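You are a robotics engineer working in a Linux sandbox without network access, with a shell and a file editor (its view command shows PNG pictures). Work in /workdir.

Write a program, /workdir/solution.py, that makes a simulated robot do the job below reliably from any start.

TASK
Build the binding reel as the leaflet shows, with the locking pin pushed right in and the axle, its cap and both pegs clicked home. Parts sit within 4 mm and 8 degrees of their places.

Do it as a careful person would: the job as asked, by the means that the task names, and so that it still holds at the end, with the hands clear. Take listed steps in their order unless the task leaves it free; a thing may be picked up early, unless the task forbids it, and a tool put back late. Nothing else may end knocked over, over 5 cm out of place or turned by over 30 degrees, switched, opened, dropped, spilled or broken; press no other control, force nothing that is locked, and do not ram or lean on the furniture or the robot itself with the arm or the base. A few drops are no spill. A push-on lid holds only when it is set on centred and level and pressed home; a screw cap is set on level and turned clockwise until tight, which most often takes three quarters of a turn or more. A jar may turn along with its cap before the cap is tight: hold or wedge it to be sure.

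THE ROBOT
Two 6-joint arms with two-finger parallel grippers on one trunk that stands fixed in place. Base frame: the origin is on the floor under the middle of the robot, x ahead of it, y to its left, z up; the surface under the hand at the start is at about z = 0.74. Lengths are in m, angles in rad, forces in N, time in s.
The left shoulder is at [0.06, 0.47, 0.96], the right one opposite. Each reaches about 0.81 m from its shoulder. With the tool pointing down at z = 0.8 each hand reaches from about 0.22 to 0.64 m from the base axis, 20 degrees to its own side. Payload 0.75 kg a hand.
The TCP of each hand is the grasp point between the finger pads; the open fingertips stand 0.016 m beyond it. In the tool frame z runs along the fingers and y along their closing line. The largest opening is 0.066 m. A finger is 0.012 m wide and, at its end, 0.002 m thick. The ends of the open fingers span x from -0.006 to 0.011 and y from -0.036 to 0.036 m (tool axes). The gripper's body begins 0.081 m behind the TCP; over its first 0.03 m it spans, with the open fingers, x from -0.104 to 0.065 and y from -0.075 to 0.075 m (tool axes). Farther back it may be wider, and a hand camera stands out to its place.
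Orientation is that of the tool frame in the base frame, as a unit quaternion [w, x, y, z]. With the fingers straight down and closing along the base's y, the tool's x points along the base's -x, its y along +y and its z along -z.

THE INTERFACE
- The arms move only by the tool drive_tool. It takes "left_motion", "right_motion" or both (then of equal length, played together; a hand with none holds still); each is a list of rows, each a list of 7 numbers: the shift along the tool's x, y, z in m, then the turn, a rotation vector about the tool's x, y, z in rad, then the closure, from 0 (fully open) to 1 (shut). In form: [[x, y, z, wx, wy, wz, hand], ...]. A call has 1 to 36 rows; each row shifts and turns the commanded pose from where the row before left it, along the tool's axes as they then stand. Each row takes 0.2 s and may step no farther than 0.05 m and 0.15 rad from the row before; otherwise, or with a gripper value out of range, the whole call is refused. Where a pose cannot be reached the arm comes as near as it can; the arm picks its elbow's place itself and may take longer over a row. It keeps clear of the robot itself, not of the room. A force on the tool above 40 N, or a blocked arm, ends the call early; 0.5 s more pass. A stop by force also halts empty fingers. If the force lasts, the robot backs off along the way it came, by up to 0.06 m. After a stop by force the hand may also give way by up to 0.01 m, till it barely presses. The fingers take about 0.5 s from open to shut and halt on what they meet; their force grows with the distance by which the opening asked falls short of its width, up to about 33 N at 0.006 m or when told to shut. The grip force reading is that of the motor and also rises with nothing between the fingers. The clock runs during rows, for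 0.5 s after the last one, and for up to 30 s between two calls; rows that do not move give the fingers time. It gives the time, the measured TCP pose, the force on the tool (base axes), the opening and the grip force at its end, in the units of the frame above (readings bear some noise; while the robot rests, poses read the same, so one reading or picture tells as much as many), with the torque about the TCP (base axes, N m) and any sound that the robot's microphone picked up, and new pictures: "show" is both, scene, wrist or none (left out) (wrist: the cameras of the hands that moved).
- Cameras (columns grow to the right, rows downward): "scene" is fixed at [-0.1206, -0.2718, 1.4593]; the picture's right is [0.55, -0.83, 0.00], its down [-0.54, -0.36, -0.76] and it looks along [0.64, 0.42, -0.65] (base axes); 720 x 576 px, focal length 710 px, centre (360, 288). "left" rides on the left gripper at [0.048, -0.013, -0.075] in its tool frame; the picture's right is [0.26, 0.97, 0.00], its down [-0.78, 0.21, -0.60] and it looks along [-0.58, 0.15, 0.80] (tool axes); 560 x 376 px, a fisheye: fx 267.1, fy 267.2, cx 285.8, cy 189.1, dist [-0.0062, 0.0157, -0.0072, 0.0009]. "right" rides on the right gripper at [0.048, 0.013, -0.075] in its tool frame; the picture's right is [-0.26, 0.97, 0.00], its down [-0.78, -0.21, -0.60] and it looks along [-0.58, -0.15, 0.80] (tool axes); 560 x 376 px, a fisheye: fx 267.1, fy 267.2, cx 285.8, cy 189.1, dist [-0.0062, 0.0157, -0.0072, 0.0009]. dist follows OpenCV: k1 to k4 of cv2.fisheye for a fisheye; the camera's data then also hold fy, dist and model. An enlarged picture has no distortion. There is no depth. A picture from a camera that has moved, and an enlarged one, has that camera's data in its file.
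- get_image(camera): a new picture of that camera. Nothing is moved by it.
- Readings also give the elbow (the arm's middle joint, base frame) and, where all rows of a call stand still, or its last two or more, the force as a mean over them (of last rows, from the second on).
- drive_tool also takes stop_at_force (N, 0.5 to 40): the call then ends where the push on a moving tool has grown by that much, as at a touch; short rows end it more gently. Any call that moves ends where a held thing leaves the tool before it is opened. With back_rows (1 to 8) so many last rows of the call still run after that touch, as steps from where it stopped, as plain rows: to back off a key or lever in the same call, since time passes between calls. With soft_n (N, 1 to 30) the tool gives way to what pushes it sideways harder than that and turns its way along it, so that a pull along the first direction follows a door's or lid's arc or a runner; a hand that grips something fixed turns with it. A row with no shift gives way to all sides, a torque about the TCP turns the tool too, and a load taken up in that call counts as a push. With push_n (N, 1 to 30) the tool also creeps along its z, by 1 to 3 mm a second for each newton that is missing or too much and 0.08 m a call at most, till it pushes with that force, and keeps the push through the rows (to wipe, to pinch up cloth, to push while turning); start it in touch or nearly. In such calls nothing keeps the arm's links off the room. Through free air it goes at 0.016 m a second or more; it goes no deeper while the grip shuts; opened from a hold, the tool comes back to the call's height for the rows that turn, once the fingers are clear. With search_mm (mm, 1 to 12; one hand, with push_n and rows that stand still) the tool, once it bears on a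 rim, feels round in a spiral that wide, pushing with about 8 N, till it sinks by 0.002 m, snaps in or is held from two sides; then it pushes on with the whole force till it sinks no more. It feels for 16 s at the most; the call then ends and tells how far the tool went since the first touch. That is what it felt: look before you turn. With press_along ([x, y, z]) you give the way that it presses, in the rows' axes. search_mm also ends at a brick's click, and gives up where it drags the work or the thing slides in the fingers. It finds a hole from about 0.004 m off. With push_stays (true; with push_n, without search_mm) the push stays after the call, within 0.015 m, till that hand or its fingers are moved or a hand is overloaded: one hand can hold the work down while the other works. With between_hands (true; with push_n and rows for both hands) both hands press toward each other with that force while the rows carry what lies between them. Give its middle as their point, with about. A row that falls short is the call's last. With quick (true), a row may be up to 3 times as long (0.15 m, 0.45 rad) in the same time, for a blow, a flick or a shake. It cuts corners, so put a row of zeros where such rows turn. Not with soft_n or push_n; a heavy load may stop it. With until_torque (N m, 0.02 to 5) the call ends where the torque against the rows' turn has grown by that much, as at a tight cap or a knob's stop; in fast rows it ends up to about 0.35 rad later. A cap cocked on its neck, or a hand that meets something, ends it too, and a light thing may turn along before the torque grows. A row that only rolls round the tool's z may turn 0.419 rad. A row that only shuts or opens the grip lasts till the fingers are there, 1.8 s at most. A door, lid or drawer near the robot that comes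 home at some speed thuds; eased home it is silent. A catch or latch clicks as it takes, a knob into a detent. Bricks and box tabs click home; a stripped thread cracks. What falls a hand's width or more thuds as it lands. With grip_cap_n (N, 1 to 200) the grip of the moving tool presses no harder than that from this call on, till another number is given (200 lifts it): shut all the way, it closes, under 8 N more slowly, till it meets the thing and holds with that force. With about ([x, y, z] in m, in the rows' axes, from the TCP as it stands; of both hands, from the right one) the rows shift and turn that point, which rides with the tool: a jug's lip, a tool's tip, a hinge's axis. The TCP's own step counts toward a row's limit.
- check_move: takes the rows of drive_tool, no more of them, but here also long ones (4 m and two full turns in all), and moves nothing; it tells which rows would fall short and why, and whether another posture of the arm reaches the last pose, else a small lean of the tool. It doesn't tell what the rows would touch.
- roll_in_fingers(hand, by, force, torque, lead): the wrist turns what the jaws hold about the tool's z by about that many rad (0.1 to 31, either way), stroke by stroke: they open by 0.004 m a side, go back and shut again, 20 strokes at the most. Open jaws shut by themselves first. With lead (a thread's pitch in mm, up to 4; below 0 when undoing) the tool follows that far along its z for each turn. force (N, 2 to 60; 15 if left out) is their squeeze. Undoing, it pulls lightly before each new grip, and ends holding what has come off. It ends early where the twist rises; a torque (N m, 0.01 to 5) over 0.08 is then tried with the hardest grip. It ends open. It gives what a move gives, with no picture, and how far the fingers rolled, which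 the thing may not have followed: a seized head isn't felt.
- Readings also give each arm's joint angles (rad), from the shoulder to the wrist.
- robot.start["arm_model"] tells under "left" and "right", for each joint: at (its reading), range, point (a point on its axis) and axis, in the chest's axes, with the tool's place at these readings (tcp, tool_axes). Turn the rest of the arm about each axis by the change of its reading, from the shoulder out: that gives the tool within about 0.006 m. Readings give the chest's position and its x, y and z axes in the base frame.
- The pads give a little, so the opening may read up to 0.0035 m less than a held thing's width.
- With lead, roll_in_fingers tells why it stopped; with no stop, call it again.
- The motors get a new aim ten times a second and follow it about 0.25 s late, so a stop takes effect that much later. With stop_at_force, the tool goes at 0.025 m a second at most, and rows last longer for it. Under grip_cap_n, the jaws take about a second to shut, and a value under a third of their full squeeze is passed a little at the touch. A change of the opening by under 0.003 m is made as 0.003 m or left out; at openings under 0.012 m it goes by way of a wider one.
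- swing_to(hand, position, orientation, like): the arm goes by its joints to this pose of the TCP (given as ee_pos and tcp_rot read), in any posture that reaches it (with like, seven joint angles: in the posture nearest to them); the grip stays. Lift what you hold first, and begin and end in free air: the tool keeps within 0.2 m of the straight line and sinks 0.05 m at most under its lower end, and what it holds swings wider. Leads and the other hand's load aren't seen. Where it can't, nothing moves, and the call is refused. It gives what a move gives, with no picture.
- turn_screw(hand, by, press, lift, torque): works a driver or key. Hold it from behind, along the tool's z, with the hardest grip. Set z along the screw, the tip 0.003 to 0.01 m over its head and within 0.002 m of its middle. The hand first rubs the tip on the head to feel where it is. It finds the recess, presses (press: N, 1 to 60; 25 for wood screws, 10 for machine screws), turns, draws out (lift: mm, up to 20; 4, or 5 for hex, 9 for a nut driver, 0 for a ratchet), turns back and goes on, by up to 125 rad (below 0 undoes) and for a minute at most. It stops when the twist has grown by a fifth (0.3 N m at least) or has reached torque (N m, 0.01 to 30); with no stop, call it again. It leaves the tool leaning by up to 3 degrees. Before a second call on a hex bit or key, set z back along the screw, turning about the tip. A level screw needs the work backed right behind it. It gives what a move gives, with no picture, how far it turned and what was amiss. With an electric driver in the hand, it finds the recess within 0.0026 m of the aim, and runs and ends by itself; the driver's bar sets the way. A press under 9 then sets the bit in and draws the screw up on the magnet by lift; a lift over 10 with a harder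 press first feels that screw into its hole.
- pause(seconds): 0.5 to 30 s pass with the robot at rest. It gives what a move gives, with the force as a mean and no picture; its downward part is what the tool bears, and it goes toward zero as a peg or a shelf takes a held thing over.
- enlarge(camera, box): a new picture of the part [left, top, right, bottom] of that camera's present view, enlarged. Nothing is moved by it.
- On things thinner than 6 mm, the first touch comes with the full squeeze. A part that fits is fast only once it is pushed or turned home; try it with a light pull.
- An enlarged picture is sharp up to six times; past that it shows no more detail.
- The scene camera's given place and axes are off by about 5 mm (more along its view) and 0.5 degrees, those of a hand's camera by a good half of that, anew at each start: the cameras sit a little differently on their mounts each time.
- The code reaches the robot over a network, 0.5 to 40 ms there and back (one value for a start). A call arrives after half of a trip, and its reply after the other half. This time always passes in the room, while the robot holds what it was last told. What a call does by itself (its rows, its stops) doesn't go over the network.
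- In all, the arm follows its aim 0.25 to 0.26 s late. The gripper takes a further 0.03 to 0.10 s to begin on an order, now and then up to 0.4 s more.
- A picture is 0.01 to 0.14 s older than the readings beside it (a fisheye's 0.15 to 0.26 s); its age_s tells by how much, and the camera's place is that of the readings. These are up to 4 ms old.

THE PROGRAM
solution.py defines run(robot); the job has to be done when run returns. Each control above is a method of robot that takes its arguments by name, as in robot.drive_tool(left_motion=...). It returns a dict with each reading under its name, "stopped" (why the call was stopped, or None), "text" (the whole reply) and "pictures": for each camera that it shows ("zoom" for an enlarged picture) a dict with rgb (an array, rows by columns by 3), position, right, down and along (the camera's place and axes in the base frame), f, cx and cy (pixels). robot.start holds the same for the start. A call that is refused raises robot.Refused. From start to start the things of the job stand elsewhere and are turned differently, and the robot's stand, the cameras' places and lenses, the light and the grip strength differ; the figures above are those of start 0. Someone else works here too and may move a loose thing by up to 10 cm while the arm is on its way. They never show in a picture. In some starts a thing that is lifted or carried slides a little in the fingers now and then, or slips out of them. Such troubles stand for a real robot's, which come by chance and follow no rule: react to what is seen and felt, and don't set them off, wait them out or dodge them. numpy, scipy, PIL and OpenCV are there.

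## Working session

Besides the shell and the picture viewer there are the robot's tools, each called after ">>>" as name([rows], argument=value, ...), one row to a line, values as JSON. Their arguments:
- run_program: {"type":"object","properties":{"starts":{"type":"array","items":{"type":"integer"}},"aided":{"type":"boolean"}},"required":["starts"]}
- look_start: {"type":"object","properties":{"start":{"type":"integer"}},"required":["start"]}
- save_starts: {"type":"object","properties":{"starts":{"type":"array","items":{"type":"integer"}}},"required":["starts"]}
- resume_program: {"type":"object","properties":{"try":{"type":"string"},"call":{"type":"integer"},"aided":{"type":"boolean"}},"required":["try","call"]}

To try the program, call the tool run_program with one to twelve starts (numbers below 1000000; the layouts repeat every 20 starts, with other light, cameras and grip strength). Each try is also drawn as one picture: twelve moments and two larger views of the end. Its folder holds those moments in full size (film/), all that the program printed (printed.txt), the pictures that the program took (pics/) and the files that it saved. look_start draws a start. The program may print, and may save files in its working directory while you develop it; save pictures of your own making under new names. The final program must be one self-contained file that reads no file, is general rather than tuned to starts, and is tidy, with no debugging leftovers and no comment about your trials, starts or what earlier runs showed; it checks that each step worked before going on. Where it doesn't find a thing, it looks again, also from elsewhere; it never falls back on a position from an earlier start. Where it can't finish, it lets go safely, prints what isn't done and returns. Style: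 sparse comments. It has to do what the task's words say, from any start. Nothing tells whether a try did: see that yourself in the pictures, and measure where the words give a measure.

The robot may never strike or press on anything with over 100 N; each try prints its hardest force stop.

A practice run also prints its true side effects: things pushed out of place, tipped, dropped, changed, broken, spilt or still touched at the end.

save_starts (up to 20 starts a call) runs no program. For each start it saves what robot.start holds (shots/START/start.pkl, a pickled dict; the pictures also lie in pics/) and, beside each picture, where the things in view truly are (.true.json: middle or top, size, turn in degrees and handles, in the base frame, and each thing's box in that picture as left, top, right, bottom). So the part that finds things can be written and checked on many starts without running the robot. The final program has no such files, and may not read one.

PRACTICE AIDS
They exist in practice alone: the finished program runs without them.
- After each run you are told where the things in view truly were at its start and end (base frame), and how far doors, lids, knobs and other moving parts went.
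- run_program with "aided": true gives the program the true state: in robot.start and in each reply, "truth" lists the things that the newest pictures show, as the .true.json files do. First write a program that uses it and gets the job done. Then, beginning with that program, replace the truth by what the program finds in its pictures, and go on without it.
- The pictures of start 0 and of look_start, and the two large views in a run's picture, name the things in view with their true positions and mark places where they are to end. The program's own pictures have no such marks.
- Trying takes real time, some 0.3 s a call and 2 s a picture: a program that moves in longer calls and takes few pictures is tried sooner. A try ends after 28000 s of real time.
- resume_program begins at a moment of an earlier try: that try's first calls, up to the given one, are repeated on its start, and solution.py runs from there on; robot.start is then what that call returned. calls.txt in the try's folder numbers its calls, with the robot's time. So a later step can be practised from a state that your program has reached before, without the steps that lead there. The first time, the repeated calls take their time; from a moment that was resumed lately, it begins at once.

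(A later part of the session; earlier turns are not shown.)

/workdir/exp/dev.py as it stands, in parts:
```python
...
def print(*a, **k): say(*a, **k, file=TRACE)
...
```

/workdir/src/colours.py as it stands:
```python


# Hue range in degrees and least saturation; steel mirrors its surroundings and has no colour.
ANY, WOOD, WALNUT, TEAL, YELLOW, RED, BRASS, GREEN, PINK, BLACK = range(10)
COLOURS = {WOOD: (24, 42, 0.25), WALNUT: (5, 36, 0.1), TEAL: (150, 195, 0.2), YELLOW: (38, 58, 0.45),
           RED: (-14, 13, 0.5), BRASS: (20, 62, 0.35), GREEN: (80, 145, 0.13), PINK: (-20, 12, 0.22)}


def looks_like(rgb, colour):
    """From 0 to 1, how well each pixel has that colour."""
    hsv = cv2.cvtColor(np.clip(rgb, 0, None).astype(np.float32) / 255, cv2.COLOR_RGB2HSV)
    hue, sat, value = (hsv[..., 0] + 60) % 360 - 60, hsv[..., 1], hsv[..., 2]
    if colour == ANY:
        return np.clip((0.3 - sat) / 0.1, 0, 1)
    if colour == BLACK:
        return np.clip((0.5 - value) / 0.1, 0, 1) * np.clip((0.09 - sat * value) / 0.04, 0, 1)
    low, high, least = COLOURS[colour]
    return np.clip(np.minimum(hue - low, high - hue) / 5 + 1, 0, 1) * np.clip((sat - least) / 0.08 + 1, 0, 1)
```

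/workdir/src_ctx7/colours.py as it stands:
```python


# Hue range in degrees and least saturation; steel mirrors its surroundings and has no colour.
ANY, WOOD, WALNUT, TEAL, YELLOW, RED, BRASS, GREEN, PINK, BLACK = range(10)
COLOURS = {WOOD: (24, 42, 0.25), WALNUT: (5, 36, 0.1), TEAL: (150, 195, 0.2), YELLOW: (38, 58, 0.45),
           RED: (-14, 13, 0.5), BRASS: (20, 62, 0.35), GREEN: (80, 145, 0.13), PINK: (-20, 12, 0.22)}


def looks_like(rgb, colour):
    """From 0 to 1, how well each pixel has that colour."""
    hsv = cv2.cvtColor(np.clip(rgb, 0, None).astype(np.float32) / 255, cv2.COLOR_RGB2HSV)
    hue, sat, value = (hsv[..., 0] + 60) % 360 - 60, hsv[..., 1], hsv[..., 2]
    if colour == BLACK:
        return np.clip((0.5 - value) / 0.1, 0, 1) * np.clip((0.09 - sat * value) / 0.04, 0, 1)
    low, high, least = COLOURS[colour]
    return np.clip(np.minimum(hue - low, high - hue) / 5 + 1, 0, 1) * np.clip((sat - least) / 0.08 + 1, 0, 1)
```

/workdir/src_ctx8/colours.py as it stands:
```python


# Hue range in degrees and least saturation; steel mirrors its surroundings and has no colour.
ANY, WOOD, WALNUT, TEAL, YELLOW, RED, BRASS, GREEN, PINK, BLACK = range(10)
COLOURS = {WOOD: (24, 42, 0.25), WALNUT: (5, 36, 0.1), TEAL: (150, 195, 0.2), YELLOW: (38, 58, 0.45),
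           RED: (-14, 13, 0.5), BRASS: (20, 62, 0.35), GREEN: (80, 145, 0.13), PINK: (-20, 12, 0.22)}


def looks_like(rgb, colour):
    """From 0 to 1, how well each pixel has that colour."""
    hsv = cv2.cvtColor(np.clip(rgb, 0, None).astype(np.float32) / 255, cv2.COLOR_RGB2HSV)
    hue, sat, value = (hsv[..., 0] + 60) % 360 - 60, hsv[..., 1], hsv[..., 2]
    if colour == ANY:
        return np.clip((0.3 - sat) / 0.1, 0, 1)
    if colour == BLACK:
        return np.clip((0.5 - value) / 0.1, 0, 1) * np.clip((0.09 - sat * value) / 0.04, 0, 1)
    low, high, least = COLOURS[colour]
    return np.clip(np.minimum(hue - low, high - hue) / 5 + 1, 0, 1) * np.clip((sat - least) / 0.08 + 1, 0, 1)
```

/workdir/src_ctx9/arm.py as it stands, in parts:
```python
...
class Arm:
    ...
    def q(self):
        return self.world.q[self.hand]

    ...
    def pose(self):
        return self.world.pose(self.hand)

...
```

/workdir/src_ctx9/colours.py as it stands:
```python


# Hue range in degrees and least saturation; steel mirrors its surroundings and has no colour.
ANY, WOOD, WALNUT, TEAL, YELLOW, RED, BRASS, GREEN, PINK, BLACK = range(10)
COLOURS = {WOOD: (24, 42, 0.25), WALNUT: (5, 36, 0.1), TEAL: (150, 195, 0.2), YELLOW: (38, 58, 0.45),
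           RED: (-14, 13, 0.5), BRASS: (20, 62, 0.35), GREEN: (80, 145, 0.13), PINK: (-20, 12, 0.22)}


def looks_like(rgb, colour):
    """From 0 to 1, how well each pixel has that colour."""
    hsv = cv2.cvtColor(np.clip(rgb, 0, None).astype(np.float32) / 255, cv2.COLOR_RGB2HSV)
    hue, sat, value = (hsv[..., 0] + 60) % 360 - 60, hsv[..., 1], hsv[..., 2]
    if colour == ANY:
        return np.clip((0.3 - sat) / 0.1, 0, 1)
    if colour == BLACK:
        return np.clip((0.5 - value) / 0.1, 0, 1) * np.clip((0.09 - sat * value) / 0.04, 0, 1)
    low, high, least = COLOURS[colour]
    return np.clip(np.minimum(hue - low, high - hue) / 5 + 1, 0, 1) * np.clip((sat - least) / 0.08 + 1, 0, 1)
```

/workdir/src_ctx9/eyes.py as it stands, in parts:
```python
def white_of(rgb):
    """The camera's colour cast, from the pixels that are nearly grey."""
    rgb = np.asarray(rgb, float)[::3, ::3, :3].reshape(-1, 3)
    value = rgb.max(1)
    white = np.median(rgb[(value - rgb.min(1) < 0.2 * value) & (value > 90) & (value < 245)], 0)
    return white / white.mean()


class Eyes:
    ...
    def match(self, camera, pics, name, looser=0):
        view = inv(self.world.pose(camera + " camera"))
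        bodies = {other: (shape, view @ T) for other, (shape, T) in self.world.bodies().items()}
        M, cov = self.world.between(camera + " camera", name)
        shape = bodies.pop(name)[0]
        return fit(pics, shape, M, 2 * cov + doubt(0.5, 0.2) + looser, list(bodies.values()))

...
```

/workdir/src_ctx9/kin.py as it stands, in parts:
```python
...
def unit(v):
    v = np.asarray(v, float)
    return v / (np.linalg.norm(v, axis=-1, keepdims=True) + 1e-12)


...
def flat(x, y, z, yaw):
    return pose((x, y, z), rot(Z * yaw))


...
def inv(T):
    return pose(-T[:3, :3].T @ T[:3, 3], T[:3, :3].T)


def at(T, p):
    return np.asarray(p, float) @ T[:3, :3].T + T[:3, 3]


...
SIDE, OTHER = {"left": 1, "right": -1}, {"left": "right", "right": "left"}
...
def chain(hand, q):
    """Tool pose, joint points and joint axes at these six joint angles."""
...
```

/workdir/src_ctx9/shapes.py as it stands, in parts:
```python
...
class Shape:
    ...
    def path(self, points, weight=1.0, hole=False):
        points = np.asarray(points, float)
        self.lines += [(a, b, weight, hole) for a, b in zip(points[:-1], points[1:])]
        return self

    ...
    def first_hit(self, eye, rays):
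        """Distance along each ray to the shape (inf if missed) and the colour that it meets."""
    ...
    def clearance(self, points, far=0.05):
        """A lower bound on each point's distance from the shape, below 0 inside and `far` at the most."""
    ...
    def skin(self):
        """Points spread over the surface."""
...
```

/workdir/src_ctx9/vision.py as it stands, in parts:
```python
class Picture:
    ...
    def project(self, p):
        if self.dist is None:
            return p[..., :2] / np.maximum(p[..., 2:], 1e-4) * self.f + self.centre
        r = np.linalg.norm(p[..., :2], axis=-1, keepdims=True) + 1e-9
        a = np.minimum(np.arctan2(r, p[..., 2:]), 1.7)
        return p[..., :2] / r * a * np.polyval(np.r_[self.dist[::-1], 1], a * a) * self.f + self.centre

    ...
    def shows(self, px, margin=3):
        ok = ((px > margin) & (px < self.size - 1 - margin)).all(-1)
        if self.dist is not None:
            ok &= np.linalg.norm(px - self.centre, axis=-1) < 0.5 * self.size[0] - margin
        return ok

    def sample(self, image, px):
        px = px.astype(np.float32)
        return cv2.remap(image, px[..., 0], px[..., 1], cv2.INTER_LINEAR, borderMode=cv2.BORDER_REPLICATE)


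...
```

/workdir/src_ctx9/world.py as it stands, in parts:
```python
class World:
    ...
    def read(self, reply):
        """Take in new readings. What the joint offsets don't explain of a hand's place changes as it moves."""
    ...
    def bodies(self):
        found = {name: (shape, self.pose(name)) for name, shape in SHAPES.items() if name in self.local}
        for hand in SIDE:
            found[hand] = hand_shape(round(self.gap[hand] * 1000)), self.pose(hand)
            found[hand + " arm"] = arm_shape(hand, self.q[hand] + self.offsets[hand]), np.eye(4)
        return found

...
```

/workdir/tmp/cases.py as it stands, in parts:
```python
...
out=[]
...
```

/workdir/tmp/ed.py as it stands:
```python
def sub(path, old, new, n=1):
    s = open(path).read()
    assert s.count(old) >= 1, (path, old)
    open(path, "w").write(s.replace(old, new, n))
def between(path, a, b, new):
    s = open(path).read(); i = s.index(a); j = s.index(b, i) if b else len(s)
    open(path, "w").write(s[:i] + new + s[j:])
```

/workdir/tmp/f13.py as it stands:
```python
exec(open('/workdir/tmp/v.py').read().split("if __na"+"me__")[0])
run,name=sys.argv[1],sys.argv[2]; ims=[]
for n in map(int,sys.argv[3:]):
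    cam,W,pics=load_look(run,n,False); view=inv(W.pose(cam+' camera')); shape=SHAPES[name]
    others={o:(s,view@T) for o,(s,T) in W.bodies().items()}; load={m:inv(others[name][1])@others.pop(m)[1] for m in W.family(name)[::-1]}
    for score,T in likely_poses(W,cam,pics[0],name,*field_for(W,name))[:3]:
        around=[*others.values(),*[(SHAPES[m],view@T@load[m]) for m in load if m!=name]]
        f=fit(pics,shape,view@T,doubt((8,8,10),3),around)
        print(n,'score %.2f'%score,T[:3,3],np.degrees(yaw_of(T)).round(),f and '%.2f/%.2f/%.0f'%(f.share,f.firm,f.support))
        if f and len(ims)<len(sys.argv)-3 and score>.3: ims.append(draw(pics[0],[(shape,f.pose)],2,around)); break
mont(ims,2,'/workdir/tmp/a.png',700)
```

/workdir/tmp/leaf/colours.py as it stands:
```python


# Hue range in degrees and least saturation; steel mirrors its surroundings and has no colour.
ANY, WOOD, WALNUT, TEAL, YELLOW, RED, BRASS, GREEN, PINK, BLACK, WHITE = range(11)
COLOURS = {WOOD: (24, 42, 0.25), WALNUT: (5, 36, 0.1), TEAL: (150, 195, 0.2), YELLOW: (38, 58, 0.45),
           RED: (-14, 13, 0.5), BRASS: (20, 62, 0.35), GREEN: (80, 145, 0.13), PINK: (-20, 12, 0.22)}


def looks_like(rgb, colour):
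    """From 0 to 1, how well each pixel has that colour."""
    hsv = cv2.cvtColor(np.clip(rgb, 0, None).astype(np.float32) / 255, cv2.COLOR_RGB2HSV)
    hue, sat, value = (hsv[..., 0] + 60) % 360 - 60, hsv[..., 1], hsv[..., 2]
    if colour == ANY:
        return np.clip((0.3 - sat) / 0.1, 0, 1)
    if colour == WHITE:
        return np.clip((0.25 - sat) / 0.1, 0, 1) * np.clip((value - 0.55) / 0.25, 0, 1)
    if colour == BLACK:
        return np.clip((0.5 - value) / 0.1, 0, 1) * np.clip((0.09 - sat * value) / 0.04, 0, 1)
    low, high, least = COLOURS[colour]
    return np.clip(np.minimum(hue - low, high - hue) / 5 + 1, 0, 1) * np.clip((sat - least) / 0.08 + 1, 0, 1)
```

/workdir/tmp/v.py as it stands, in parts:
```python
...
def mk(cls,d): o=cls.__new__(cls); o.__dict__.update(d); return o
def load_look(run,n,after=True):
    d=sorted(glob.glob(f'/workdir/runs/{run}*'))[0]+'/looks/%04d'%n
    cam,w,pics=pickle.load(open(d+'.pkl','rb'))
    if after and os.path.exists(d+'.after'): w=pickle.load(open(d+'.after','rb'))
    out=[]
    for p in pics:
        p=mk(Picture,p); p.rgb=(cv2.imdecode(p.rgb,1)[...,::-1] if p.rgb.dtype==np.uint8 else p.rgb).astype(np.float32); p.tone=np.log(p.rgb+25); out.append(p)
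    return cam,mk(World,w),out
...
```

View /workdir/tmp/a.png

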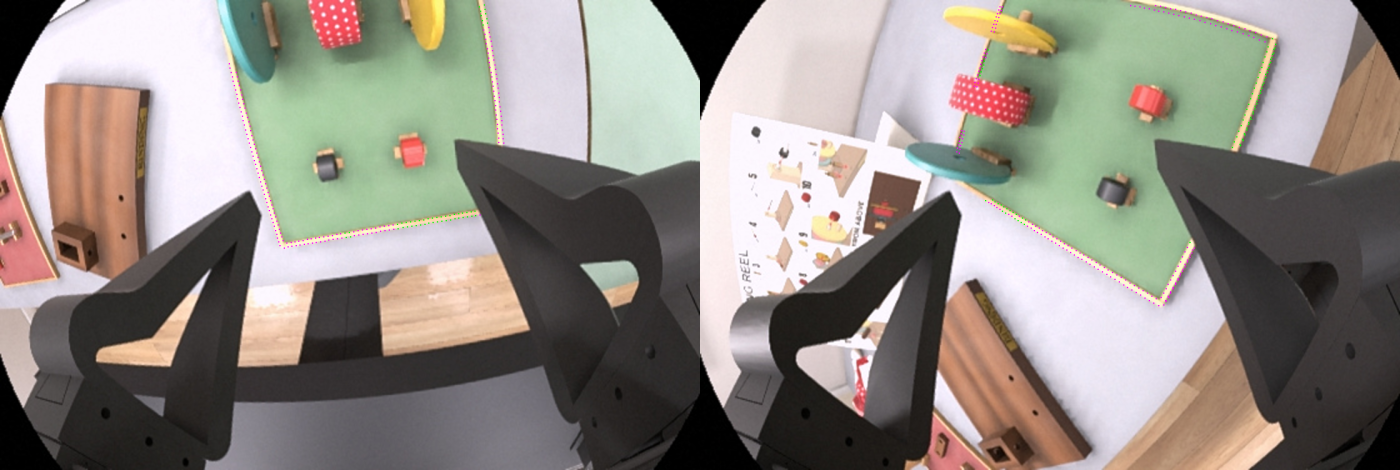

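```bash
cd /workdir; cat > tmp/w1.py <<'EOF'
exec(open('/workdir/tmp/v.py').read().split("if __na"+"me__")[0])
# colour of the table (between the trays and the robot's side) after white balance, per camera
for d in sorted(glob.glob('/workdir/runs/04[014]_start*')+glob.glob('/workdir/runs/038_start*')):
    run=os.path.basename(d); got={}
    for f in sorted(glob.glob(d+'/looks/*.pkl'))[3:22]:
        cam,W,pics=load_look(run,int(f[-8:-4]),True)
        if W.pose('green tray')[2,3]<0 and '100' not in run: continue
        G=W.pose('green tray') if W.pose('green tray')[2,3]>0 else flat(.49,-.13,.74,0); R=W.pose('red tray')
        P=np.vstack([at(T,[(x,y,0) for x in np.linspace(-.14,.14,15) for y in (-.145,.145)]) for T in (G,R) if T[2,3]>0]); V=inv(W.pose(cam+' camera')); c=at(V,P); px=pics[0].project(c); ok=pics[0].shows(px)&(c[:,2]>0)
        for n,(s,T) in W.bodies().items(): ok&=s.first_hit(inv(V@T)[:3,3],unit(c)@(V@T)[:3,:3])[0]>np.linalg.norm(c,axis=1)
        got.setdefault(cam,[]).extend(pics[0].sample(pics[0].rgb,px[None])[0][ok])
    print(run[-3:],*[f"{cam[0]} {m[1]:4.0f} {m[0]/m[1]:.2f} {m[2]/m[1]:.2f} w{white_of(cv2.imread(d+f'/pics/000_{cam}.png')[...,::-1])} |" for cam in ('scene','left','right') if len(got.get(cam,[])) for m in [np.median(got[cam],0)]])
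EOF
python3 tmp/w1.py
```

```text
t20 s  158 1.02 1.02 w[0.96 1.01 1.03] | l  176 0.99 1.02 w[0.98 0.99 1.03] | r  178 1.07 1.04 w[0.96 1.02 1.01] |
t21 s  124 1.05 1.06 w[0.98 1.05 0.97] | l  144 1.02 1.01 w[1.02 1.02 0.96] | r  144 1.03 1.04 w[1.   1.03 0.96] |
t23 s  149 1.03 1.06 w[0.98 1.04 0.98] | l  147 0.99 1.00 w[1.01 1.01 0.98] | r  181 1.02 1.04 w[1.01 1.03 0.96] |
t25 s  113 1.04 1.06 w[0.98 1.02 1.  ] | l  134 0.99 0.99 w[0.94 1.   1.06] | r  142 1.04 1.04 w[1.03 1.   0.96] |
t28 s  144 1.01 1.06 w[1.03 1.03 0.94] | l  170 1.00 1.00 w[1.01 1.01 0.98] | r  176 1.04 1.04 w[0.98 1.04 0.99] |
t30 s  147 0.99 1.01 w[1.   0.99 1.  ] | l  146 0.99 1.01 w[1.01 1.   0.99] | r  158 1.04 1.07 w[1.   1.03 0.98] |
t31 s  173 1.01 1.04 w[1.03 1.   0.96] | l  179 0.99 1.02 w[0.97 1.   1.03] | r  179 1.05 1.03 w[0.99 1.03 0.99] |
t32 s  130 0.98 1.05 w[1.01 1.01 0.98] | l  139 1.00 1.01 w[1.04 0.99 0.96] | r  154 1.02 1.03 w[1.02 1.01 0.97] |
t33 s  118 1.01 1.04 w[1.05 1.01 0.94] | l  155 1.01 1.02 w[1. 1. 1.] | r  130 1.06 1.07 w[0.97 1.04 1.  ] |
t34 s  141 1.04 1.05 w[1.05 1.02 0.94] | l  156 1.00 1.00 w[1.04 1.   0.96] | r  149 1.04 1.04 w[1.01 1.03 0.96] |
t36 s  137 1.00 1.03 w[1.01 1.   0.99] | l  165 0.99 1.04 w[1.03 1.01 0.96] | r  131 1.05 1.06 w[0.95 1.03 1.02] |
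t39 s  157 0.98 1.07 w[1.02 1.   0.98] | l  159 1.02 1.02 w[0.99 1.   1.01] | r  161 1.01 1.01 w[0.99 1.   1.01] |
t41 s  167 1.00 1.03 w[0.97 1.   1.03] | l  235 0.97 1.03 w[0.99 1.   1.01] | r  171 1.04 1.06 w[0.97 1.02 1.  ] |
t42 s  154 1.01 1.05 w[1.05 1.01 0.94] | l  163 1.00 1.00 w[1. 1. 1.] | r  175 1.03 1.05 w[1.01 1.02 0.98] |
t44 s  179 0.98 1.04 w[0.97 1.   1.03] | l  164 0.99 1.00 w[0.98 0.98 1.04] | r  150 1.04 1.05 w[0.97 1.02 1.01] |
t46 s  150 1.01 1.02 w[1.05 1.   0.96] | l  154 0.99 1.01 w[1.01 1.   0.98] | r  143 1.03 1.04 w[1.05 1.02 0.93] |
t47 s  168 0.98 1.05 w[1.01 1.   0.98] | l  197 1.00 1.04 w[0.98 1.   1.02] | r  169 1.02 1.05 w[1.01 1.02 0.97] |
t49 s  146 1.00 1.02 w[1.01 1.02 0.97] | l  203 1.03 0.98 w[0.99 1.   1.01] | r  160 0.98 0.98 w[0.99 1.03 0.97] |
t50 s  164 1.01 1.04 w[1.05 1.02 0.93] | l  162 0.99 1.03 w[1.07 1.   0.93] | r  179 1.05 1.06 w[1.03 1.03 0.94] |
t52 s  162 1.00 1.01 w[1.04 1.   0.97] | l  157 0.99 1.01 w[1.01 1.   0.99] | r  168 1.03 1.02 w[1. 1. 1.] |
t55 s  184 1.01 1.02 w[1.03 1.01 0.97] | l  157 1.02 0.98 w[1.04 1.   0.96] | r  156 1.01 1.03 w[1.05 1.01 0.94] |
t56 s  145 1.03 1.07 w[0.99 1.03 0.98] | l  212 0.99 1.02 w[0.96 1.01 1.03] | r  166 1.07 1.06 w[0.97 1.05 0.97] |
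t57 s  173 1.01 1.01 w[1.04 1.   0.96] | l  172 1.00 1.01 w[1.06 1.   0.94] | r  178 1.03 1.05 w[1.05 1.03 0.92] |
t58 s  169 1.01 1.04 w[1.   1.02 0.99] | l  180 1.00 1.00 w[1.01 1.01 0.98] | r  159 1.04 1.04 w[0.97 1.03 1.  ] |
t61 s  161 1.02 1.05 w[1.   1.03 0.97] | l  182 1.00 1.01 w[1.03 1.01 0.96] | r  173 1.04 1.06 w[1.   1.04 0.96] |
t63 s  151 0.99 1.03 w[1.05 1.   0.95] | l  149 1.02 0.99 w[1.07 0.99 0.94] | r  148 1.04 1.06 w[1.05 1.03 0.92] |
t66 s  158 1.02 1.05 w[1.03 1.03 0.94] | l  161 1.00 1.01 w[1.03 1.   0.97] | r  170 1.02 1.04 w[1.01 1.02 0.97] |
t68 s  124 1.04 1.07 w[1.05 1.04 0.92] | l  182 0.99 1.02 w[1.02 1.   0.98] | r  133 1.06 1.06 w[1.01 1.04 0.96] |
t70 s  130 1.01 1.03 w[1.03 1.   0.98] | l  140 0.99 1.01 w[1.05 0.99 0.96] | r  155 1.04 1.02 w[1.04 1.02 0.94] |
t75 s  139 0.99 1.08 w[1.06 1.01 0.93] | l  142 1.01 1.03 w[1.05 1.01 0.95] | r  159 1.02 1.05 w[1.04 1.02 0.94] |
100 l  171 1.00 1.01 w[1. 1. 1.] | r  202 1.02 1.00 w[1.01 1.03 0.96] |
101 s  163 1.01 1.02 w[0.99 1.02 0.99] | l  195 1.00 1.00 w[0.99 1.   1.01] | r  166 1.05 1.05 w[0.98 1.03 0.99] |
102 s  137 1.01 1.05 w[1.02 1.01 0.97] | l  166 0.99 1.02 w[1.03 1.   0.97] | r  155 1.03 1.04 w[0.99 1.01 1.  ] |
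103 s  160 1.00 1.03 w[1.02 1.02 0.96] | l  174 1.00 1.01 w[1.01 1.   0.99] | r  170 1.03 1.04 w[1.01 1.03 0.97] |
104 s  170 1.01 1.04 w[1.02 1.02 0.95] | l  179 1.01 1.00 w[1.04 1.   0.96] | r  205 1.04 1.06 w[1.01 1.03 0.96] |
105 s  167 1.02 1.04 w[1.03 1.01 0.96] | l  161 1.00 1.00 w[1.03 1.   0.97] | r  156 1.03 1.06 w[1.02 1.02 0.96] |
106 s  164 1.01 1.04 w[1.02 1.02 0.95] | l  162 1.00 1.02 w[1.02 1.01 0.97] | r  130 1.04 1.04 w[1.   1.04 0.96] |
107 s  135 1.04 1.06 w[1.   1.03 0.97] | l  140 1.01 1.00 w[1.03 1.   0.98] | r  154 1.06 1.05 w[1.06 1.01 0.93] |
108 s  141 1.09 1.09 w[1.05 1.05 0.91] | l  193 1.00 1.00 w[1.05 0.99 0.96] | r  171 1.02 1.02 w[1.04 1.01 0.95] |
109 s  161 1.00 1.05 w[1.05 1.01 0.94] | l  171 1.01 0.98 w[1.04 1.   0.96] | r  169 1.02 1.04 w[1.02 1.02 0.96] |
110 s  175 0.98 1.05 w[1.02 1.01 0.97] | l  189 1.00 0.99 w[1.01 1.   0.99] | r  196 1.05 1.04 w[1.01 1.04 0.96] |
111 s  155 1.00 1.05 w[1.04 1.01 0.94] | l  165 1.00 1.00 w[1.04 0.99 0.97] | r  162 1.05 1.06 w[1.01 1.04 0.95] |
```

```bash
cd /workdir; cat > tmp/f14.py <<'EOF'
# shares on saved looks with the present code; env WB=1 re-balances with the present white_of
exec(open('/workdir/tmp/v.py').read().split("if __na"+"me__")[0])
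import re
from collections import defaultdict
def old_white(rgb):
    rgb = np.asarray(rgb, float)[::3, ::3, :3].reshape(-1, 3); value = rgb.max(1)
    white = np.median(rgb[(value - rgb.min(1) < 0.2 * value) & (value > 90) & (value < 245)], 0); return white / white.mean()
@lru_cache(None)
def ratio(run,cam):
    im=cv2.imread(f'/workdir/runs/{run}/pics/000_{cam}.png')[...,::-1]; return (old_white(im)/white_of(im)).astype(np.float32)
def one(a):
    run,n,names=a
    cam,W,pics=load_look(run,n,True); E=mk(Eyes,dict(world=W)); out=[]
    for p in pics: p.rgb=p.rgb*ratio(run,cam); p.tone=np.log(p.rgb+25)
    for name in names:
        if name in SIDE: continue
        f=E.match(cam,pics,name)
        if f: out.append((name,cam[0],run[-3:],n,f.share,f.support))
    return out
jobs=[]
for run in sys.argv[2:]:
    for i,line in enumerate(open(f'/workdir/runs/{run}/trace.txt')):
        m=re.match(r' #(\d+) \w: (.+)',line)
        if m and i%3==0: jobs.append((run,int(m[1]),list(dict.fromkeys(re.match(r'[a-z ]+',p.strip())[0].strip() for p in m[2].split(';') if p.strip()))))
from multiprocessing import Pool
with Pool(2) as P: R=sum(P.map(one,jobs),[])
pickle.dump(R,open(f'/workdir/tmp/f14_{sys.argv[1]}.pkl','wb'))
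if sys.argv[1]!='old':
    O={r[:4]:r for r in pickle.load(open('/workdir/tmp/f14_old.pkl','rb'))}; D=defaultdict(list)
    for r in R:
        if r[:4] in O and max(r[5],O[r[:4]][5])>25: D[r[0]].append((O[r[:4]][4],r[4],r[1],r[2],r[3]))
    for k,v in D.items():
        a=np.array([x[:2] for x in v]); print(k,len(v),a.mean(0),np.percentile(a,10,axis=0),'worst',[(x[2:],round(x[0],2),round(x[1],2)) for x in sorted(v,key=lambda x:x[1]-x[0])[:2]])
EOF
R="044_start104 044_start108 044_start101 044_start107 044_start110 040_start41 040_start56"; time python3 tmp/f14.py old $R
cat > tmp/e.py <<'EOF'
exec(open('tmp/ed.py').read())
sub('src/colours.py','''    low, high, least = COLOURS[colour]
''','''    low, high, least = COLOURS[colour]
    if high < 70:
        # Where red is overexposed, warm colours turn paler and yellower.
        glare = np.clip((value - 0.86) / 0.08, 0, 1)
        high, least = high * (1 + 0.45 * glare), least * (1 - 0.5 * glare)
''')
EOF
python3 tmp/e.py; python3 tmp/f14.py glare $R | sed 's/np.float64//g';  python3 tmp/f13.py 044_start100 "green tray" 18 23
```

```text
base 158 [0.91 0.91] [0.84 0.84] worst [(('l', 't41', 162), (0.87), (0.87)), (('s', '104', 41), (0.97), (0.97))]
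red tray 30 [0.75 0.82] [0.53 0.62] worst [(('l', '104', 753), (0.72), (0.67)), (('l', '104', 323), (0.57), (0.53))]
green tray 26 [0.65 0.67] [0.49 0.5 ] worst [(('l', 't41', 91), (0.92), (0.59)), (('r', '108', 407), (0.66), (0.66))]
post 81 [0.82 0.85] [0.71 0.76] worst [(('r', '108', 507), (0.84), (0.82)), (('s', '104', 630), (0.81), (0.8))]
pin 22 [0.83 0.83] [0.7  0.71] worst [(('l', '108', 220), (0.74), (0.74)), (('l', '104', 280), (0.89), (0.89))]
axle 75 [0.8 0.8] [0.65 0.65] worst [(('l', '104', 323), (0.81), (0.81)), (('l', '104', 330), (0.8), (0.8))]
spacer 16 [0.78 0.78] [0.71 0.71] worst [(('r', '104', 397), (0.79), (0.79)), (('r', '104', 404), (0.76), (0.76))]
plain disc 16 [0.59 0.59] [0.44 0.44] worst [(('r', '104', 506), (0.45), (0.45)), (('r', '104', 516), (0.48), (0.48))]
roll 21 [0.67 0.7 ] [0.59 0.6 ] worst [(('s', '108', 519), (0.62), (0.61)), (('r', '101', 545), (0.63), (0.64))]
crank disc 12 [0.73 0.75] [0.63 0.67] worst [(('s', '108', 545), (0.75), (0.75)), (('s', '108', 555), (0.74), (0.74))]
cap 11 [0.68 0.69] [0.51 0.53] worst [(('r', '104', 701), (0.76), (0.76)), (('r', '104', 711), (0.75), (0.75))]
first peg 18 [0.79 0.81] [0.7  0.75] worst [(('l', '104', 762), (0.79), (0.79)), (('r', '104', 777), (0.81), (0.81))]
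second peg 14 [0.81 0.82] [0.76 0.76] worst [(('l', 't56', 686), (0.8), (0.78)), (('l', '104', 858), (0.89), (0.89))]
bar 13 [0.88 0.88] [0.83 0.83] worst [(('l', 't41', 470), (0.92), (0.92)), (('l', '104', 928), (0.93), (0.93))]
18 score 0.69 [ 0.51 -0.11  0.74] 0.0 0.97/0.95/201
23 score 0.68 [ 0.5  -0.09  0.74] 0.0 0.73/0.47/181
real	1m7.314s
user	2m2.278s
sys	0m5.070s
```

```bash
cd /workdir; cat > tmp/e.py <<'EOF'
exec(open('tmp/ed.py').read())
between('src/eyes.py','def white_of','class Eyes','''def white_of(rgb):
    """The camera's colour cast, from the pixels that are nearly grey and not greenish."""
    rgb = np.asarray(rgb, float)[::3, ::3, :3].reshape(-1, 3)
    value, green = rgb.max(1), 2 * rgb[:, 1] > 1.04 * (rgb[:, 0] + rgb[:, 2])
    white = np.median(rgb[(value - rgb.min(1) < 0.2 * value) & (value > 90) & (value < 245) & ~green], 0)
    return white / white.mean()


''')
EOF
python3 tmp/e.py; R="044_start104 044_start108 044_start101 044_start107 044_start110 040_start41 040_start56"; cp tmp/f14_glare.pkl tmp/f14_old.pkl; python3 tmp/f14.py wb $R | sed 's/np.float64//g'; python3 - <<'EOF'
exec(open('/workdir/tmp/lib.py').read())
for d in sorted(glob.glob('/workdir/runs/044*')): print(d[-3:],*[white_of(cv2.imread(d+f'/pics/000_{c}.png')[...,::-1]) for c in ('scene','left','right')])
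EOF
```

```text
base 158 [0.91 0.91] [0.84 0.84] worst [(('s', '107', 435), (0.99), (0.87)), (('s', '107', 425), (0.99), (0.87))]
red tray 30 [0.82 0.78] [0.62 0.53] worst [(('l', 't41', 91), (0.85), (0.28)), (('l', 't41', 62), (0.8), (0.58))]
green tray 25 [0.68 0.67] [0.5  0.48] worst [(('r', '110', 69), (0.79), (0.5)), (('r', '110', 359), (0.53), (0.41))]
post 81 [0.85 0.85] [0.76 0.75] worst [(('r', '101', 526), (0.78), (0.66)), (('r', '104', 533), (0.88), (0.79))]
pin 22 [0.83 0.83] [0.71 0.71] worst [(('s', '108', 203), (0.86), (0.85)), (('l', 't41', 232), (0.9), (0.9))]
axle 75 [0.8 0.8] [0.65 0.65] worst [(('s', '108', 364), (0.62), (0.6)), (('r', 't56', 479), (0.79), (0.78))]
spacer 16 [0.78 0.78] [0.71 0.71] worst [(('r', '110', 366), (0.83), (0.83)), (('r', '107', 570), (0.85), (0.85))]
plain disc 16 [0.59 0.62] [0.44 0.47] worst [(('l', '108', 430), (0.87), (0.87)), (('s', '110', 461), (0.86), (0.85))]
roll 21 [0.7  0.69] [0.6  0.59] worst [(('r', 't56', 464), (0.77), (0.67)), (('r', '101', 545), (0.64), (0.62))]
crank disc 12 [0.75 0.79] [0.67 0.71] worst [(('s', '108', 585), (0.82), (0.81)), (('l', '108', 593), (0.81), (0.81))]
cap 11 [0.69 0.67] [0.53 0.51] worst [(('r', 't56', 601), (0.64), (0.54)), (('r', '107', 855), (0.74), (0.72))]
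first peg 18 [0.81 0.81] [0.75 0.75] worst [(('l', 't41', 365), (0.8), (0.78)), (('l', 't41', 375), (0.82), (0.81))]
second peg 14 [0.82 0.82] [0.76 0.76] worst [(('l', '108', 804), (0.88), (0.87)), (('l', '104', 858), (0.89), (0.89))]
bar 13 [0.88 0.88] [0.83 0.83] worst [(('l', '108', 812), (0.83), (0.83)), (('l', '104', 928), (0.93), (0.93))]
100 [1.04 1.   0.96] [1. 1. 1.] [1.02 1.01 0.97]
101 [1.   1.01 0.99] [0.99 1.   1.01] [1. 1. 1.]
102 [1.03 0.99 0.97] [1.03 0.99 0.97] [0.99 0.99 1.02]
103 [1.02 1.01 0.97] [1.02 0.99 0.99] [1.02 1.   0.98]
104 [1.04 1.01 0.95] [1.04 1.   0.96] [1.02 1.01 0.98]
105 [1.04 1.   0.96] [1.03 1.   0.97] [1.02 1.   0.98]
106 [1.03 1.01 0.96] [1.02 1.   0.98] [1.01 1.01 0.97]
107 [1.03 1.   0.98] [1.03 1.   0.98] [1.08 0.98 0.94]
108 [1.1 1.  0.9] [1.05 0.99 0.96] [1.05 0.99 0.96]
109 [1.05 1.   0.94] [1.04 1.   0.96] [1.02 1.   0.97]
110 [1.02 1.01 0.97] [1.01 1.   0.99] [1.03 1.   0.97]
111 [1.06 1.   0.94] [1.04 0.99 0.97] [1.04 1.01 0.95]
```

```bash
cd /workdir; sed -n 150,175p runs/044_start110/trace.txt | cut -c1-230; echo ....; sed -n 225,241p runs/044_start110/trace.txt | cut -c1-200; echo; sed -n 148,172p runs/044_start111/trace.txt | cut -c1-230
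```

```text
  engaged [-0.21 -1.36  5.54]
  press 0.5 1.5 off [-0.39 -0.93 -0.01] F [ 0.4  -4.07  4.06] 
  press -3.0 3 off [-0.42  0.09 -1.21] F [-0.05 -5.5   8.69] 
hold down 0.51054383750748 [0.03 0.03 0.02] [ 0.41  0.55 -0.73]
  holding [1.0, 5.6, 19.4] [ 0.39  2.52  3.92  0.58 -0.62  0.36]
  press -2.6 4 off [-0.6   1.79 -1.35] F [-1.39  3.24  4.63] 
  press -2.8 7 off [-0.92  1.51 -1.81] F [-0.82  0.74  8.38] 
  press -3.3 9 off [-0.92  1.35 -1.91] F [-0.38 -1.38 12.15] 
   #332 drive_tool ['heard: snap'] 
  press -3.4 11 off [-1.19  1.2  -3.04] F [-3.48 -1.32 13.72] 
 #341 l: base 0.94/0.93/374 0.5mm 0.4d; post 0.66/0.50/167 1.9mm 1.5d; axle 0.83/0.64/226 0.8mm 0.2d
 #344 s: base 0.44/0.00/50 0.2mm 0.0d; base 0.44/-0.00/50 0.2mm 0.1d; base 0.43/0.00/51 0.6mm 0.1d; post -; axle -
  proud 0.5820982053944919 [-0.24 -0.37  0.58 -0.05 -0.13  0.  ] True
  TRUE axle age 0 [ 3.14  0.54 -1.  ] tilt 91 base [0.34, 0.201, 0.766] -177.0
== axle call 344 t 651.3 real 1189 cpu 175
fetch spacer from green tray right 0.39 [ 0.01  0.34 -0.94]
   #347 drive_tool ['stopped in row 6 (right hand): the arm was blocked (hand on something outside); the commanded pose is now the measured one'] stopped in row 6 (right hand): the arm was blocked (hand on something outside); the 
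Trying again: the right arm was stopped: stopped in row 6 (right hand): the arm was blocked (hand on something outside); the commanded pose is now the measured one.
fetch spacer from green tray right 0.39 [ 0.01  0.34 -0.94]
   #352 drive_tool ['stopped in row 6 (right hand): the arm was blocked; the commanded pose is now the measured one'] stopped in row 6 (right hand): the arm was blocked; the commanded pose is now the measured one
Trying again: the right arm was stopped: stopped in row 6 (right hand): the arm was blocked; the commanded pose is now the measured one.
fetch spacer from green tray right 0.39 [ 0.01  0.34 -0.94]
 #359 r: green tray 0.52/0.30/176 2.8mm 0.3d; green tray 0.49/0.30/168 3.1mm 0.3d; green tray 0.50/0.30/175 3.1mm 0.2d; spacer 0.79/0.71/447 0.7mm 0.4d
  trim 0.7068778048120982
  gap 0.0247 off [ 1.02  0.03  0.16 -0.58  0.52 -0.44]
 #366 r: spacer 0.84/0.75/751 1.8mm 0.3d
....
  press 50.2 1.5 off [-0.85 -0.75 47.73] F [ 0.66 -2.4   3.17] 
  press 42.7 1.5 off [-0.73 -0.48 39.92] F [ 0.69 -1.38  3.23] 
  press 34.9 1.5 off [-1.61 -0.97 31.8 ] F [ 0.07 -0.6   1.87] 
  press 26.8 1.5 off [-1.06 -1.1  23.48] F [ 1.07 -1.83  3.31] 
  press 18.5 1.5 off [-0.93 -0.77 16.29] F [ 1.45 -1.65  3.22] 
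  press 11.3 1.5 off [-0.53 -0.82  8.67] F [ 0.81 -1.89  1.7 ] 
  press 3.7 1.5 off [-0.84 -0.87  0.42] F [ 0.63 -1.13  3.95] 
  press -2.6 3 off [-1.38 -0.62 -4.24] F [-0.77 -1.94  4.79] 
 #485 l: post 0.83/0.66/179 8.5mm 4.3d; axle 0.88/0.78/215 2.3mm 3.3d; plain disc 0.67/0.57/518 0.4mm 0.1d
 #488 s: post 0.62/0.19/136 3.2mm 1.5d; post 0.66/0.22/142 3.0mm 2.2d; axle 0.76/0.56/177 0.7mm 0.3d; plain disc 0.87/0.74/655 1.1mm 0.5d
  proud -0.36216598541000816 [ 0.49  0.28 -0.36  0.1   0.21  0.  ] False
  TRUE plain disc age 0 [ 1.86  1.12 -1.  ] tilt 91 base [0.339, 0.201, 0.766] -177.0
== plain disc call 488 t 870.0 real 1658 cpu 223
Trying again: the roll lies where the fingers can't take it.
Trying again: the roll lies where the fingers can't take it.
  TRUE roll age 0 [-89.78 220.17 -76.  ] tilt 90 base [0.339, 0.201, 0.766] -177.0
== roll call 493 t 880.2 real 1674 cpu 229

 #326 l: base 0.98/0.93/181 0.5mm 0.3d; post 0.92/0.00/22 0.1mm 0.0d; axle 0.84/0.76/158 0.8mm 0.3d
  miss [4.22 0.2  3.77] [-0.98 -2.85  0.12] ['right']
  trim 1.0634249812146412
  press 14.0 0.5 off [ 2.4  -0.28 14.14] F [ 1.35 -0.13  0.43] 
  press 9.1 1.5 off [ 1.51  0.23 13.72] F [ 2.52 -4.89  8.05] 
  press 11.7 2.0 off [-0.67 -2.93  8.83] F [ 3.94 -1.    1.73] W
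 #341 l: base 0.97/0.89/182 0.5mm 0.3d; post 0.74/0.67/58 0.8mm 0.3d; axle 0.78/0.73/134 0.9mm 0.9d
  engaged [-1.95 -1.5   8.9 ]
  press 3.9 1.5 off [-1.26 -1.23  3.23] F [-0.61 -3.94  4.13] 
  press 0.0 1.5 off [-1.02 -0.95 -0.27] F [ 0.54 -4.11  4.56] 
  press -3.3 3 off [-1.13 -0.47 -1.18] F [-0.65 -3.59  9.52] 
hold down 1.2941671073231118 [0.07 0.07 0.02] [ 0.31  0.42 -0.85]
   #347 drive_tool ['heard: snap'] 
   #348 drive_tool ['stopped in row 2 (right hand): the force on the tool passed its limit at 40 N (the readings are from after the stop) (hand on the other arm); the commanded pose is now the measured one'] stopped in row 2 (righ
Trying again: the right arm was stopped: stopped in row 2 (right hand): the force on the tool passed its limit at 40 N (the readings are from after the stop) (hand on the other arm); the commanded pose is now the measured one.
 #357 l: base 0.97/0.94/492 1.4mm 0.3d; post 0.92/0.85/225 0.9mm 1.4d; axle 0.88/0.76/274 0.7mm 0.1d
 #360 s: base 0.93/0.88/326 0.6mm 0.1d; post 0.84/0.70/347 0.9mm 0.6d; axle 0.79/0.70/89 0.7mm 0.2d
  proud 0.5278265482008578 [-0.64  0.13  0.53  0.01  0.4  -0.  ] True
  TRUE axle age 0 [ 1.93  0.46 -1.  ] tilt 91 base [0.378, 0.155, 0.766] 175.0
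== axle call 360 t 633.6 real 1158 cpu 149
   #361 drive_tool ['stopped in row 4 (left hand): the arm was blocked (hand on the other arm); the commanded pose is now the measured one'] stopped in row 4 (left hand): the arm was blocked (hand on the other arm); the commanded 
Trying again: the left arm was stopped: stopped in row 4 (left hand): the arm was blocked (hand on the other arm); the commanded pose is now the measured one.
fetch spacer from green tray right 0.5 [ 0.04  0.34 -0.94]
 #370 r: green tray 0.59/0.51/85 1.1mm 0.3d; green tray 0.60/0.54/85 1.6mm 0.5d; spacer 0.79/0.69/669 1.3mm 0.3d
  trim 0.8325335221403476
```

```bash
cd /workdir; cat tmp/lg.py; python3 - <<'EOF'
import pickle,numpy as np
np.set_printoptions(suppress=True,precision=3,linewidth=200)
for run,a,b in (('044_start111',345,364),('044_start110',333,356)):
    L=pickle.load(open(f'/workdir/runs/{run}/log.pkl','rb'))
    for n,name,kw,r in L:
        if a<=n<=b and 't' in r and name=='drive_tool':
            h='left' if 'left_motion' in kw else 'right'
            print(n,h,len(kw[h+'_motion']),np.array(r[h+'_ee_pos']),np.array(r[h+'_joint angles']),np.array(r[h+'_contact_force']),r[h+'_finger_gap'],(r['stopped'] or '')[:30])
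    print()
EOF
ls runs/044_start111 runs/044_start111/film
```

```text
# usage: lg.py run from to [hand]
exec(open('/workdir/tmp/lib.py').read())
L=pickle.load(open(sorted(glob.glob(f'/workdir/runs/{sys.argv[1]}*'))[0]+'/log.pkl','rb'))
for n,name,kw,r in L:
    if int(sys.argv[2])<=n<=int(sys.argv[3]) and 't' in r and name=='drive_tool':
        h=sys.argv[4] if len(sys.argv)>4 else 'left' if 'left_motion' in kw else 'right'
        rows=np.array(kw.get('left_motion') or kw.get('right_motion'))
        print(n,r['t'],'L' if 'left_motion' in kw else 'R',len(rows),'c%.2f'%rows[-1,6],np.array(r[h+'_ee_pos'])*1000,'F',r[h+'_contact_force'],'M',r[h+'_moment'],'gap',r[h+'_finger_gap'],*(['q',np.delete(r[h+'_joint angles'],2)] if os.environ.get('Q') else []),(r['stopped'] or '')[30:70], 'SNAP'*('snap' in r['text']),'THUD'*('thud' in r['text']))
345 right 3 [ 0.447 -0.002  0.906] [ 0.63   0.686  0.     1.459  1.461  0.857 -2.016] [-2.  -1.2  0.5] 0.0 
346 right 36 [0.19  0.149 1.232] [ 1.398  0.293  0.     1.112 -0.264  0.421  1.541] [-0.5 -0.4  1. ] 0.0 
347 right 13 [0.265 0.128 0.875] [ 1.295  0.682  0.     1.326 -0.38   0.483  2.011] [-9.8 -3.9 37.1] 0.0 
348 right 12 [0.263 0.128 0.872] [ 1.299  0.686  0.     1.332 -0.386  0.476  2.005] [-0.6 -1.4  0. ] 0.0 stopped in row 2 (right hand):
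349 left 2 [0.399 0.122 0.861] [ 0.935  0.705  0.     1.222 -0.34   1.435 -2.264] [-0.9  2.2  4.1] 0.0056 
350 left 3 [0.399 0.121 0.86 ] [ 0.939  0.705  0.     1.223 -0.346  1.428 -2.243] [-1.   1.   1.4] 0.0177 
351 left 5 [0.402 0.116 0.888] [ 0.949  0.717  0.     1.119 -0.37   1.552 -2.25 ] [ -2.8  15.1 -13.2] 0.0177 
352 left 2 [0.405 0.116 0.889] [ 0.953  0.724  0.     1.108 -0.391  1.557 -2.244] [-0.9  6.9 -3.1] 0.0177 
353 right 2 [0.268 0.13  0.886] [ 1.292  0.668  0.     1.323 -0.384  0.473  2.014] [-1.3  0.8  0.3] 0.0 
354 right 3 [0.268 0.129 0.886] [ 1.292  0.668  0.     1.323 -0.387  0.478  2.023] [-0.7 -3.6  6.4] 0.0 
361 left 36 [0.402 0.117 0.89 ] [ 0.97   0.724  0.     1.114 -0.426  1.571 -2.238] [-2.8  4.4 -1. ] 0.0177 stopped in row 4 (left hand): 
362 left 2 [0.403 0.116 0.89 ] [ 0.97   0.724  0.     1.114 -0.426  1.567 -2.234] [ 1.1 -1.8  0.1] 0.0177 
363 right 2 [0.262 0.132 0.884] [ 1.302  0.672  0.     1.326 -0.405  0.471  2.046] [ 0.1 -0.9 -2.1] 0.0 
364 left 36 [0.291 0.434 1.067] [ 0.213 -0.546  0.     2.066 -0.072  1.428  0.166] [-1.5 -0.2 -2.2] 0.0177 

333 left 2 [0.359 0.17  0.863] [ 0.894  0.614  0.     1.396 -0.229  1.513  1.03 ] [-2.  -0.7  2.6] 0.0087 
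334 right 3 [0.289 0.175 0.781] [ 1.3    1.018  0.     1.066 -0.731  0.377  2.442] [ 0.5  1.4 -0.4] 0.0 
335 right 7 [0.29  0.173 0.814] [ 1.3    0.949  0.     1.077 -0.639  0.431  2.339] [ 0.5  4.2 -2.6] 0.0 
336 left 2 [0.358 0.17  0.863] [ 0.894  0.614  0.     1.396 -0.227  1.513  1.03 ] [-0.7  0.6  1.3] 0.0087 
337 left 3 [0.359 0.17  0.863] [ 0.894  0.614  0.     1.396 -0.227  1.513  1.03 ] [ 0.1 -0.4  0.3] 0.0179 
338 left 6 [0.36  0.148 0.9  ] [ 0.92   0.627  0.     1.239 -0.223  1.66   1.011] [-3.4  3.7 -1. ] 0.0179 
345 left 21 [0.306 0.411 1.042] [ 0.178 -0.389  0.     2.025  0.075  1.445  0.195] [ 3.9 -1.5  0.8] 0.0179 
346 right 3 [0.292 0.173 0.82 ] [ 1.299  0.939  0.     1.077 -0.637  0.438  2.339] [-0.4 -0.3 -1.4] 0.0441 
347 right 27 [0.295 0.173 0.839] [ 1.295  0.904  0.     1.086 -0.627  0.447  2.342] [-0.4 -2.9 -1.4] 0.0441 stopped in row 6 (right hand):
348 left 2 [0.307 0.411 1.041] [ 0.178 -0.387  0.     2.026  0.075  1.443  0.195] [-1.6  0.3 -0.6] 0.0179 
349 left 2 [0.306 0.411 1.041] [ 0.178 -0.386  0.     2.025  0.075  1.447  0.195] [-2.3  0.5 -1.7] 0.0179 
350 right 2 [0.294 0.173 0.839] [ 1.295  0.906  0.     1.086 -0.62   0.445  2.335] [ 1.1  1.9 -1. ] 0.0441 
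351 right 3 [0.294 0.174 0.84 ] [ 1.295  0.904  0.     1.086 -0.62   0.445  2.335] [ 0.4  1.7 -0.7] 0.0441 
352 right 22 [0.309 0.145 0.829] [ 1.251  0.862  0.     1.164 -0.506  0.466  2.349] [-0.4 -2.1 -0.4] 0.0441 stopped in row 6 (right hand):
353 left 2 [0.307 0.411 1.04 ] [ 0.178 -0.377  0.     2.021  0.075  1.452  0.195] [-1.9  0.2 -1. ] 0.0179 
354 right 2 [0.308 0.149 0.833] [ 1.257  0.862  0.     1.157 -0.525  0.457  2.361] [-0.7 -0.2 -0.5] 0.0441 
355 right 3 [0.307 0.15  0.835] [ 1.258  0.862  0.     1.155 -0.531  0.456  2.363] [-0.3  0.2  0.1] 0.0441 
356 right 21 [0.315 0.002 0.818] [1.03  0.607 0.    1.557 0.209 0.642 2.41 ] [0.1 1.5 0.9] 0.0441 

runs/044_start111:
calls.txt
film
film.png
log.pkl
looks
pics
printed.txt
solution.py
trace.txt

runs/044_start111/film:
00_0s.png
01_76s.png
02_161s.png
03_334s.png
04_516s.png
05_634s.png
06_784s.png
07_941s.png
08_1104s.png
09_1204s.png
10_1306s.png
11_1370s.png
```

```bash
cd /workdir; cat > tmp/c3.py <<'EOF'
# usage: run look call hand : nearest bodies to the hand (and its arm) after that call
exec(open('/workdir/tmp/v.py').read().split("if __na"+"me__")[0])
run,look=sys.argv[1],int(sys.argv[2]); hand=sys.argv[3]
cam,W,pics=load_look(run,look,True); L=pickle.load(open(glob.glob(f'/workdir/runs/{run}*')[0]+'/log.pkl','rb'))
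for call in map(int,sys.argv[4:]):
    r=[l for l in L if l[0]==call][0][3]; W.read(r); B=W.bodies()
    S,T=B[hand]; P=at(T,S.skin); out=[]
    for n,(s,N) in B.items():
        if n.startswith(hand) or W.parent.get(n)==hand: continue
        c=s.clearance(at(inv(N),P),.06); i=c.argmin()
        if c[i]<.04: out.append(f'{n} {c[i]*1000:.0f} at {(S.skin[i]*1000).round()} on {(at(inv(N),P[i])*1000).round()}')
    print(call,out); 
    for h in SIDE: print('   ',h,'elbow/wrist/tcp',chain(h,W.q[h]+W.offsets[h])[1][2:4].round(3).tolist(),W.pose(h)[:3,3].round(3).tolist(),'x',W.pose(h)[:3,0],'z',W.pose(h)[:3,2])
EOF
python3 tmp/c3.py 044_start111 341 right 346 347 348 361; python3 tmp/c3.py 044_start110 344 right 335 346 347 352
```

```text
346 []
    left elbow/wrist/tcp [[0.204, 0.284, 1.156], [0.378, 0.06, 1.058]] [0.39, 0.127, 0.87] x [ 0.99 -0.1   0.03] z [ 0.06  0.34 -0.94]
    right elbow/wrist/tcp [[0.085, -0.335, 1.233], [0.139, -0.044, 1.281]] [0.191, 0.143, 1.235] x [-0.95  0.21 -0.21] z [ 0.26  0.94 -0.23]
347 ['left -20 at [-33.  58. -81.] on [ -98.   -8. -129.]', 'left arm 26 at [-114.   28. -124.] on [335.  16. 992.]']
    left elbow/wrist/tcp [[0.208, 0.282, 1.151], [0.382, 0.061, 1.047]] [0.397, 0.131, 0.86] x [ 1.   -0.08  0.05] z [ 0.08  0.36 -0.93]
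    right elbow/wrist/tcp [[0.125, -0.249, 1.161], [0.201, 0.011, 1.032]] [0.265, 0.123, 0.879] x [-0.87  0.49 -0.  ] z [ 0.32  0.56 -0.77]
348 ['left -21 at [-33.  58. -81.] on [-100.   -7. -127.]', 'left arm 25 at [-114.   28. -124.] on [333.  18. 990.]']
    left elbow/wrist/tcp [[0.208, 0.282, 1.15], [0.382, 0.06, 1.046]] [0.396, 0.131, 0.86] x [ 0.99 -0.09  0.05] z [ 0.08  0.36 -0.93]
    right elbow/wrist/tcp [[0.125, -0.248, 1.16], [0.2, 0.011, 1.029]] [0.263, 0.122, 0.875] x [-0.88  0.48 -0.01] z [ 0.32  0.56 -0.77]
361 ['left -17 at [-33.  48. -90.] on [-104.   -9. -119.]', 'left arm 20 at [-121.   28. -152.] on [ 329.   -2. 1019.]']
    left elbow/wrist/tcp [[0.202, 0.272, 1.145], [0.371, 0.037, 1.066]] [0.398, 0.125, 0.888] x [ 0.99 -0.09  0.11] z [ 0.14  0.45 -0.88]
    right elbow/wrist/tcp [[0.123, -0.25, 1.163], [0.197, 0.012, 1.037]] [0.262, 0.126, 0.887] x [-0.87  0.49  0.  ] z [ 0.32  0.57 -0.75]
335 ['base 37 at [ 8. -1. 16.] on [33. 27. 59.]', 'axle 23 at [ -4.  24. -30.] on [ 10.  23. 115.]', 'left -16 at [ -33.   67. -110.] on [ 49. -13. -87.]']
    left elbow/wrist/tcp [[0.197, 0.295, 1.17], [0.364, 0.081, 1.043]] [0.36, 0.177, 0.869] x [-1.   -0.05 -0.01] z [-0.02  0.49 -0.87]
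    right elbow/wrist/tcp [[0.142, -0.205, 1.089], [0.221, 0.052, 0.957]] [0.302, 0.162, 0.811] x [-0.8  0.6 -0. ] z [ 0.41  0.55 -0.73]
346 ['base 28 at [ -1. -23.  16.] on [35. 45. 50.]', 'axle 4 at [ -3.  41. -22.] on [ -1.   9. 103.]']
    left elbow/wrist/tcp [[0.003, 0.481, 1.26], [0.297, 0.424, 1.241]] [0.3, 0.421, 1.042] x [-1.   -0.   -0.01] z [ 0.01 -0.01 -1.  ]
    right elbow/wrist/tcp [[0.141, -0.206, 1.092], [0.221, 0.052, 0.963]] [0.303, 0.162, 0.817] x [-0.8  0.6 -0. ] z [ 0.41  0.55 -0.73]
347 ['axle -1 at [-1. 30.  1.] on [ 4.  2. 96.]']
    left elbow/wrist/tcp [[0.003, 0.481, 1.26], [0.297, 0.424, 1.241]] [0.3, 0.421, 1.042] x [-1.   -0.   -0.01] z [ 0.01 -0.01 -1.  ]
    right elbow/wrist/tcp [[0.141, -0.211, 1.102], [0.223, 0.05, 0.979]] [0.306, 0.162, 0.836] x [-0.79  0.61  0.02] z [ 0.42  0.56 -0.72]
352 ['base 38 at [ -1. -23.  16.] on [26. 73. 60.]', 'axle 20 at [13. 34. -7.] on [ 6. 24. 92.]']
    left elbow/wrist/tcp [[0.005, 0.481, 1.261], [0.299, 0.424, 1.241]] [0.301, 0.421, 1.042] x [-1.   -0.   -0.01] z [ 0.01 -0.01 -1.  ]
    right elbow/wrist/tcp [[0.15, -0.221, 1.113], [0.241, 0.033, 0.981]] [0.318, 0.134, 0.827] x [-0.71  0.69  0.1 ] z [ 0.39  0.51 -0.77]
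```

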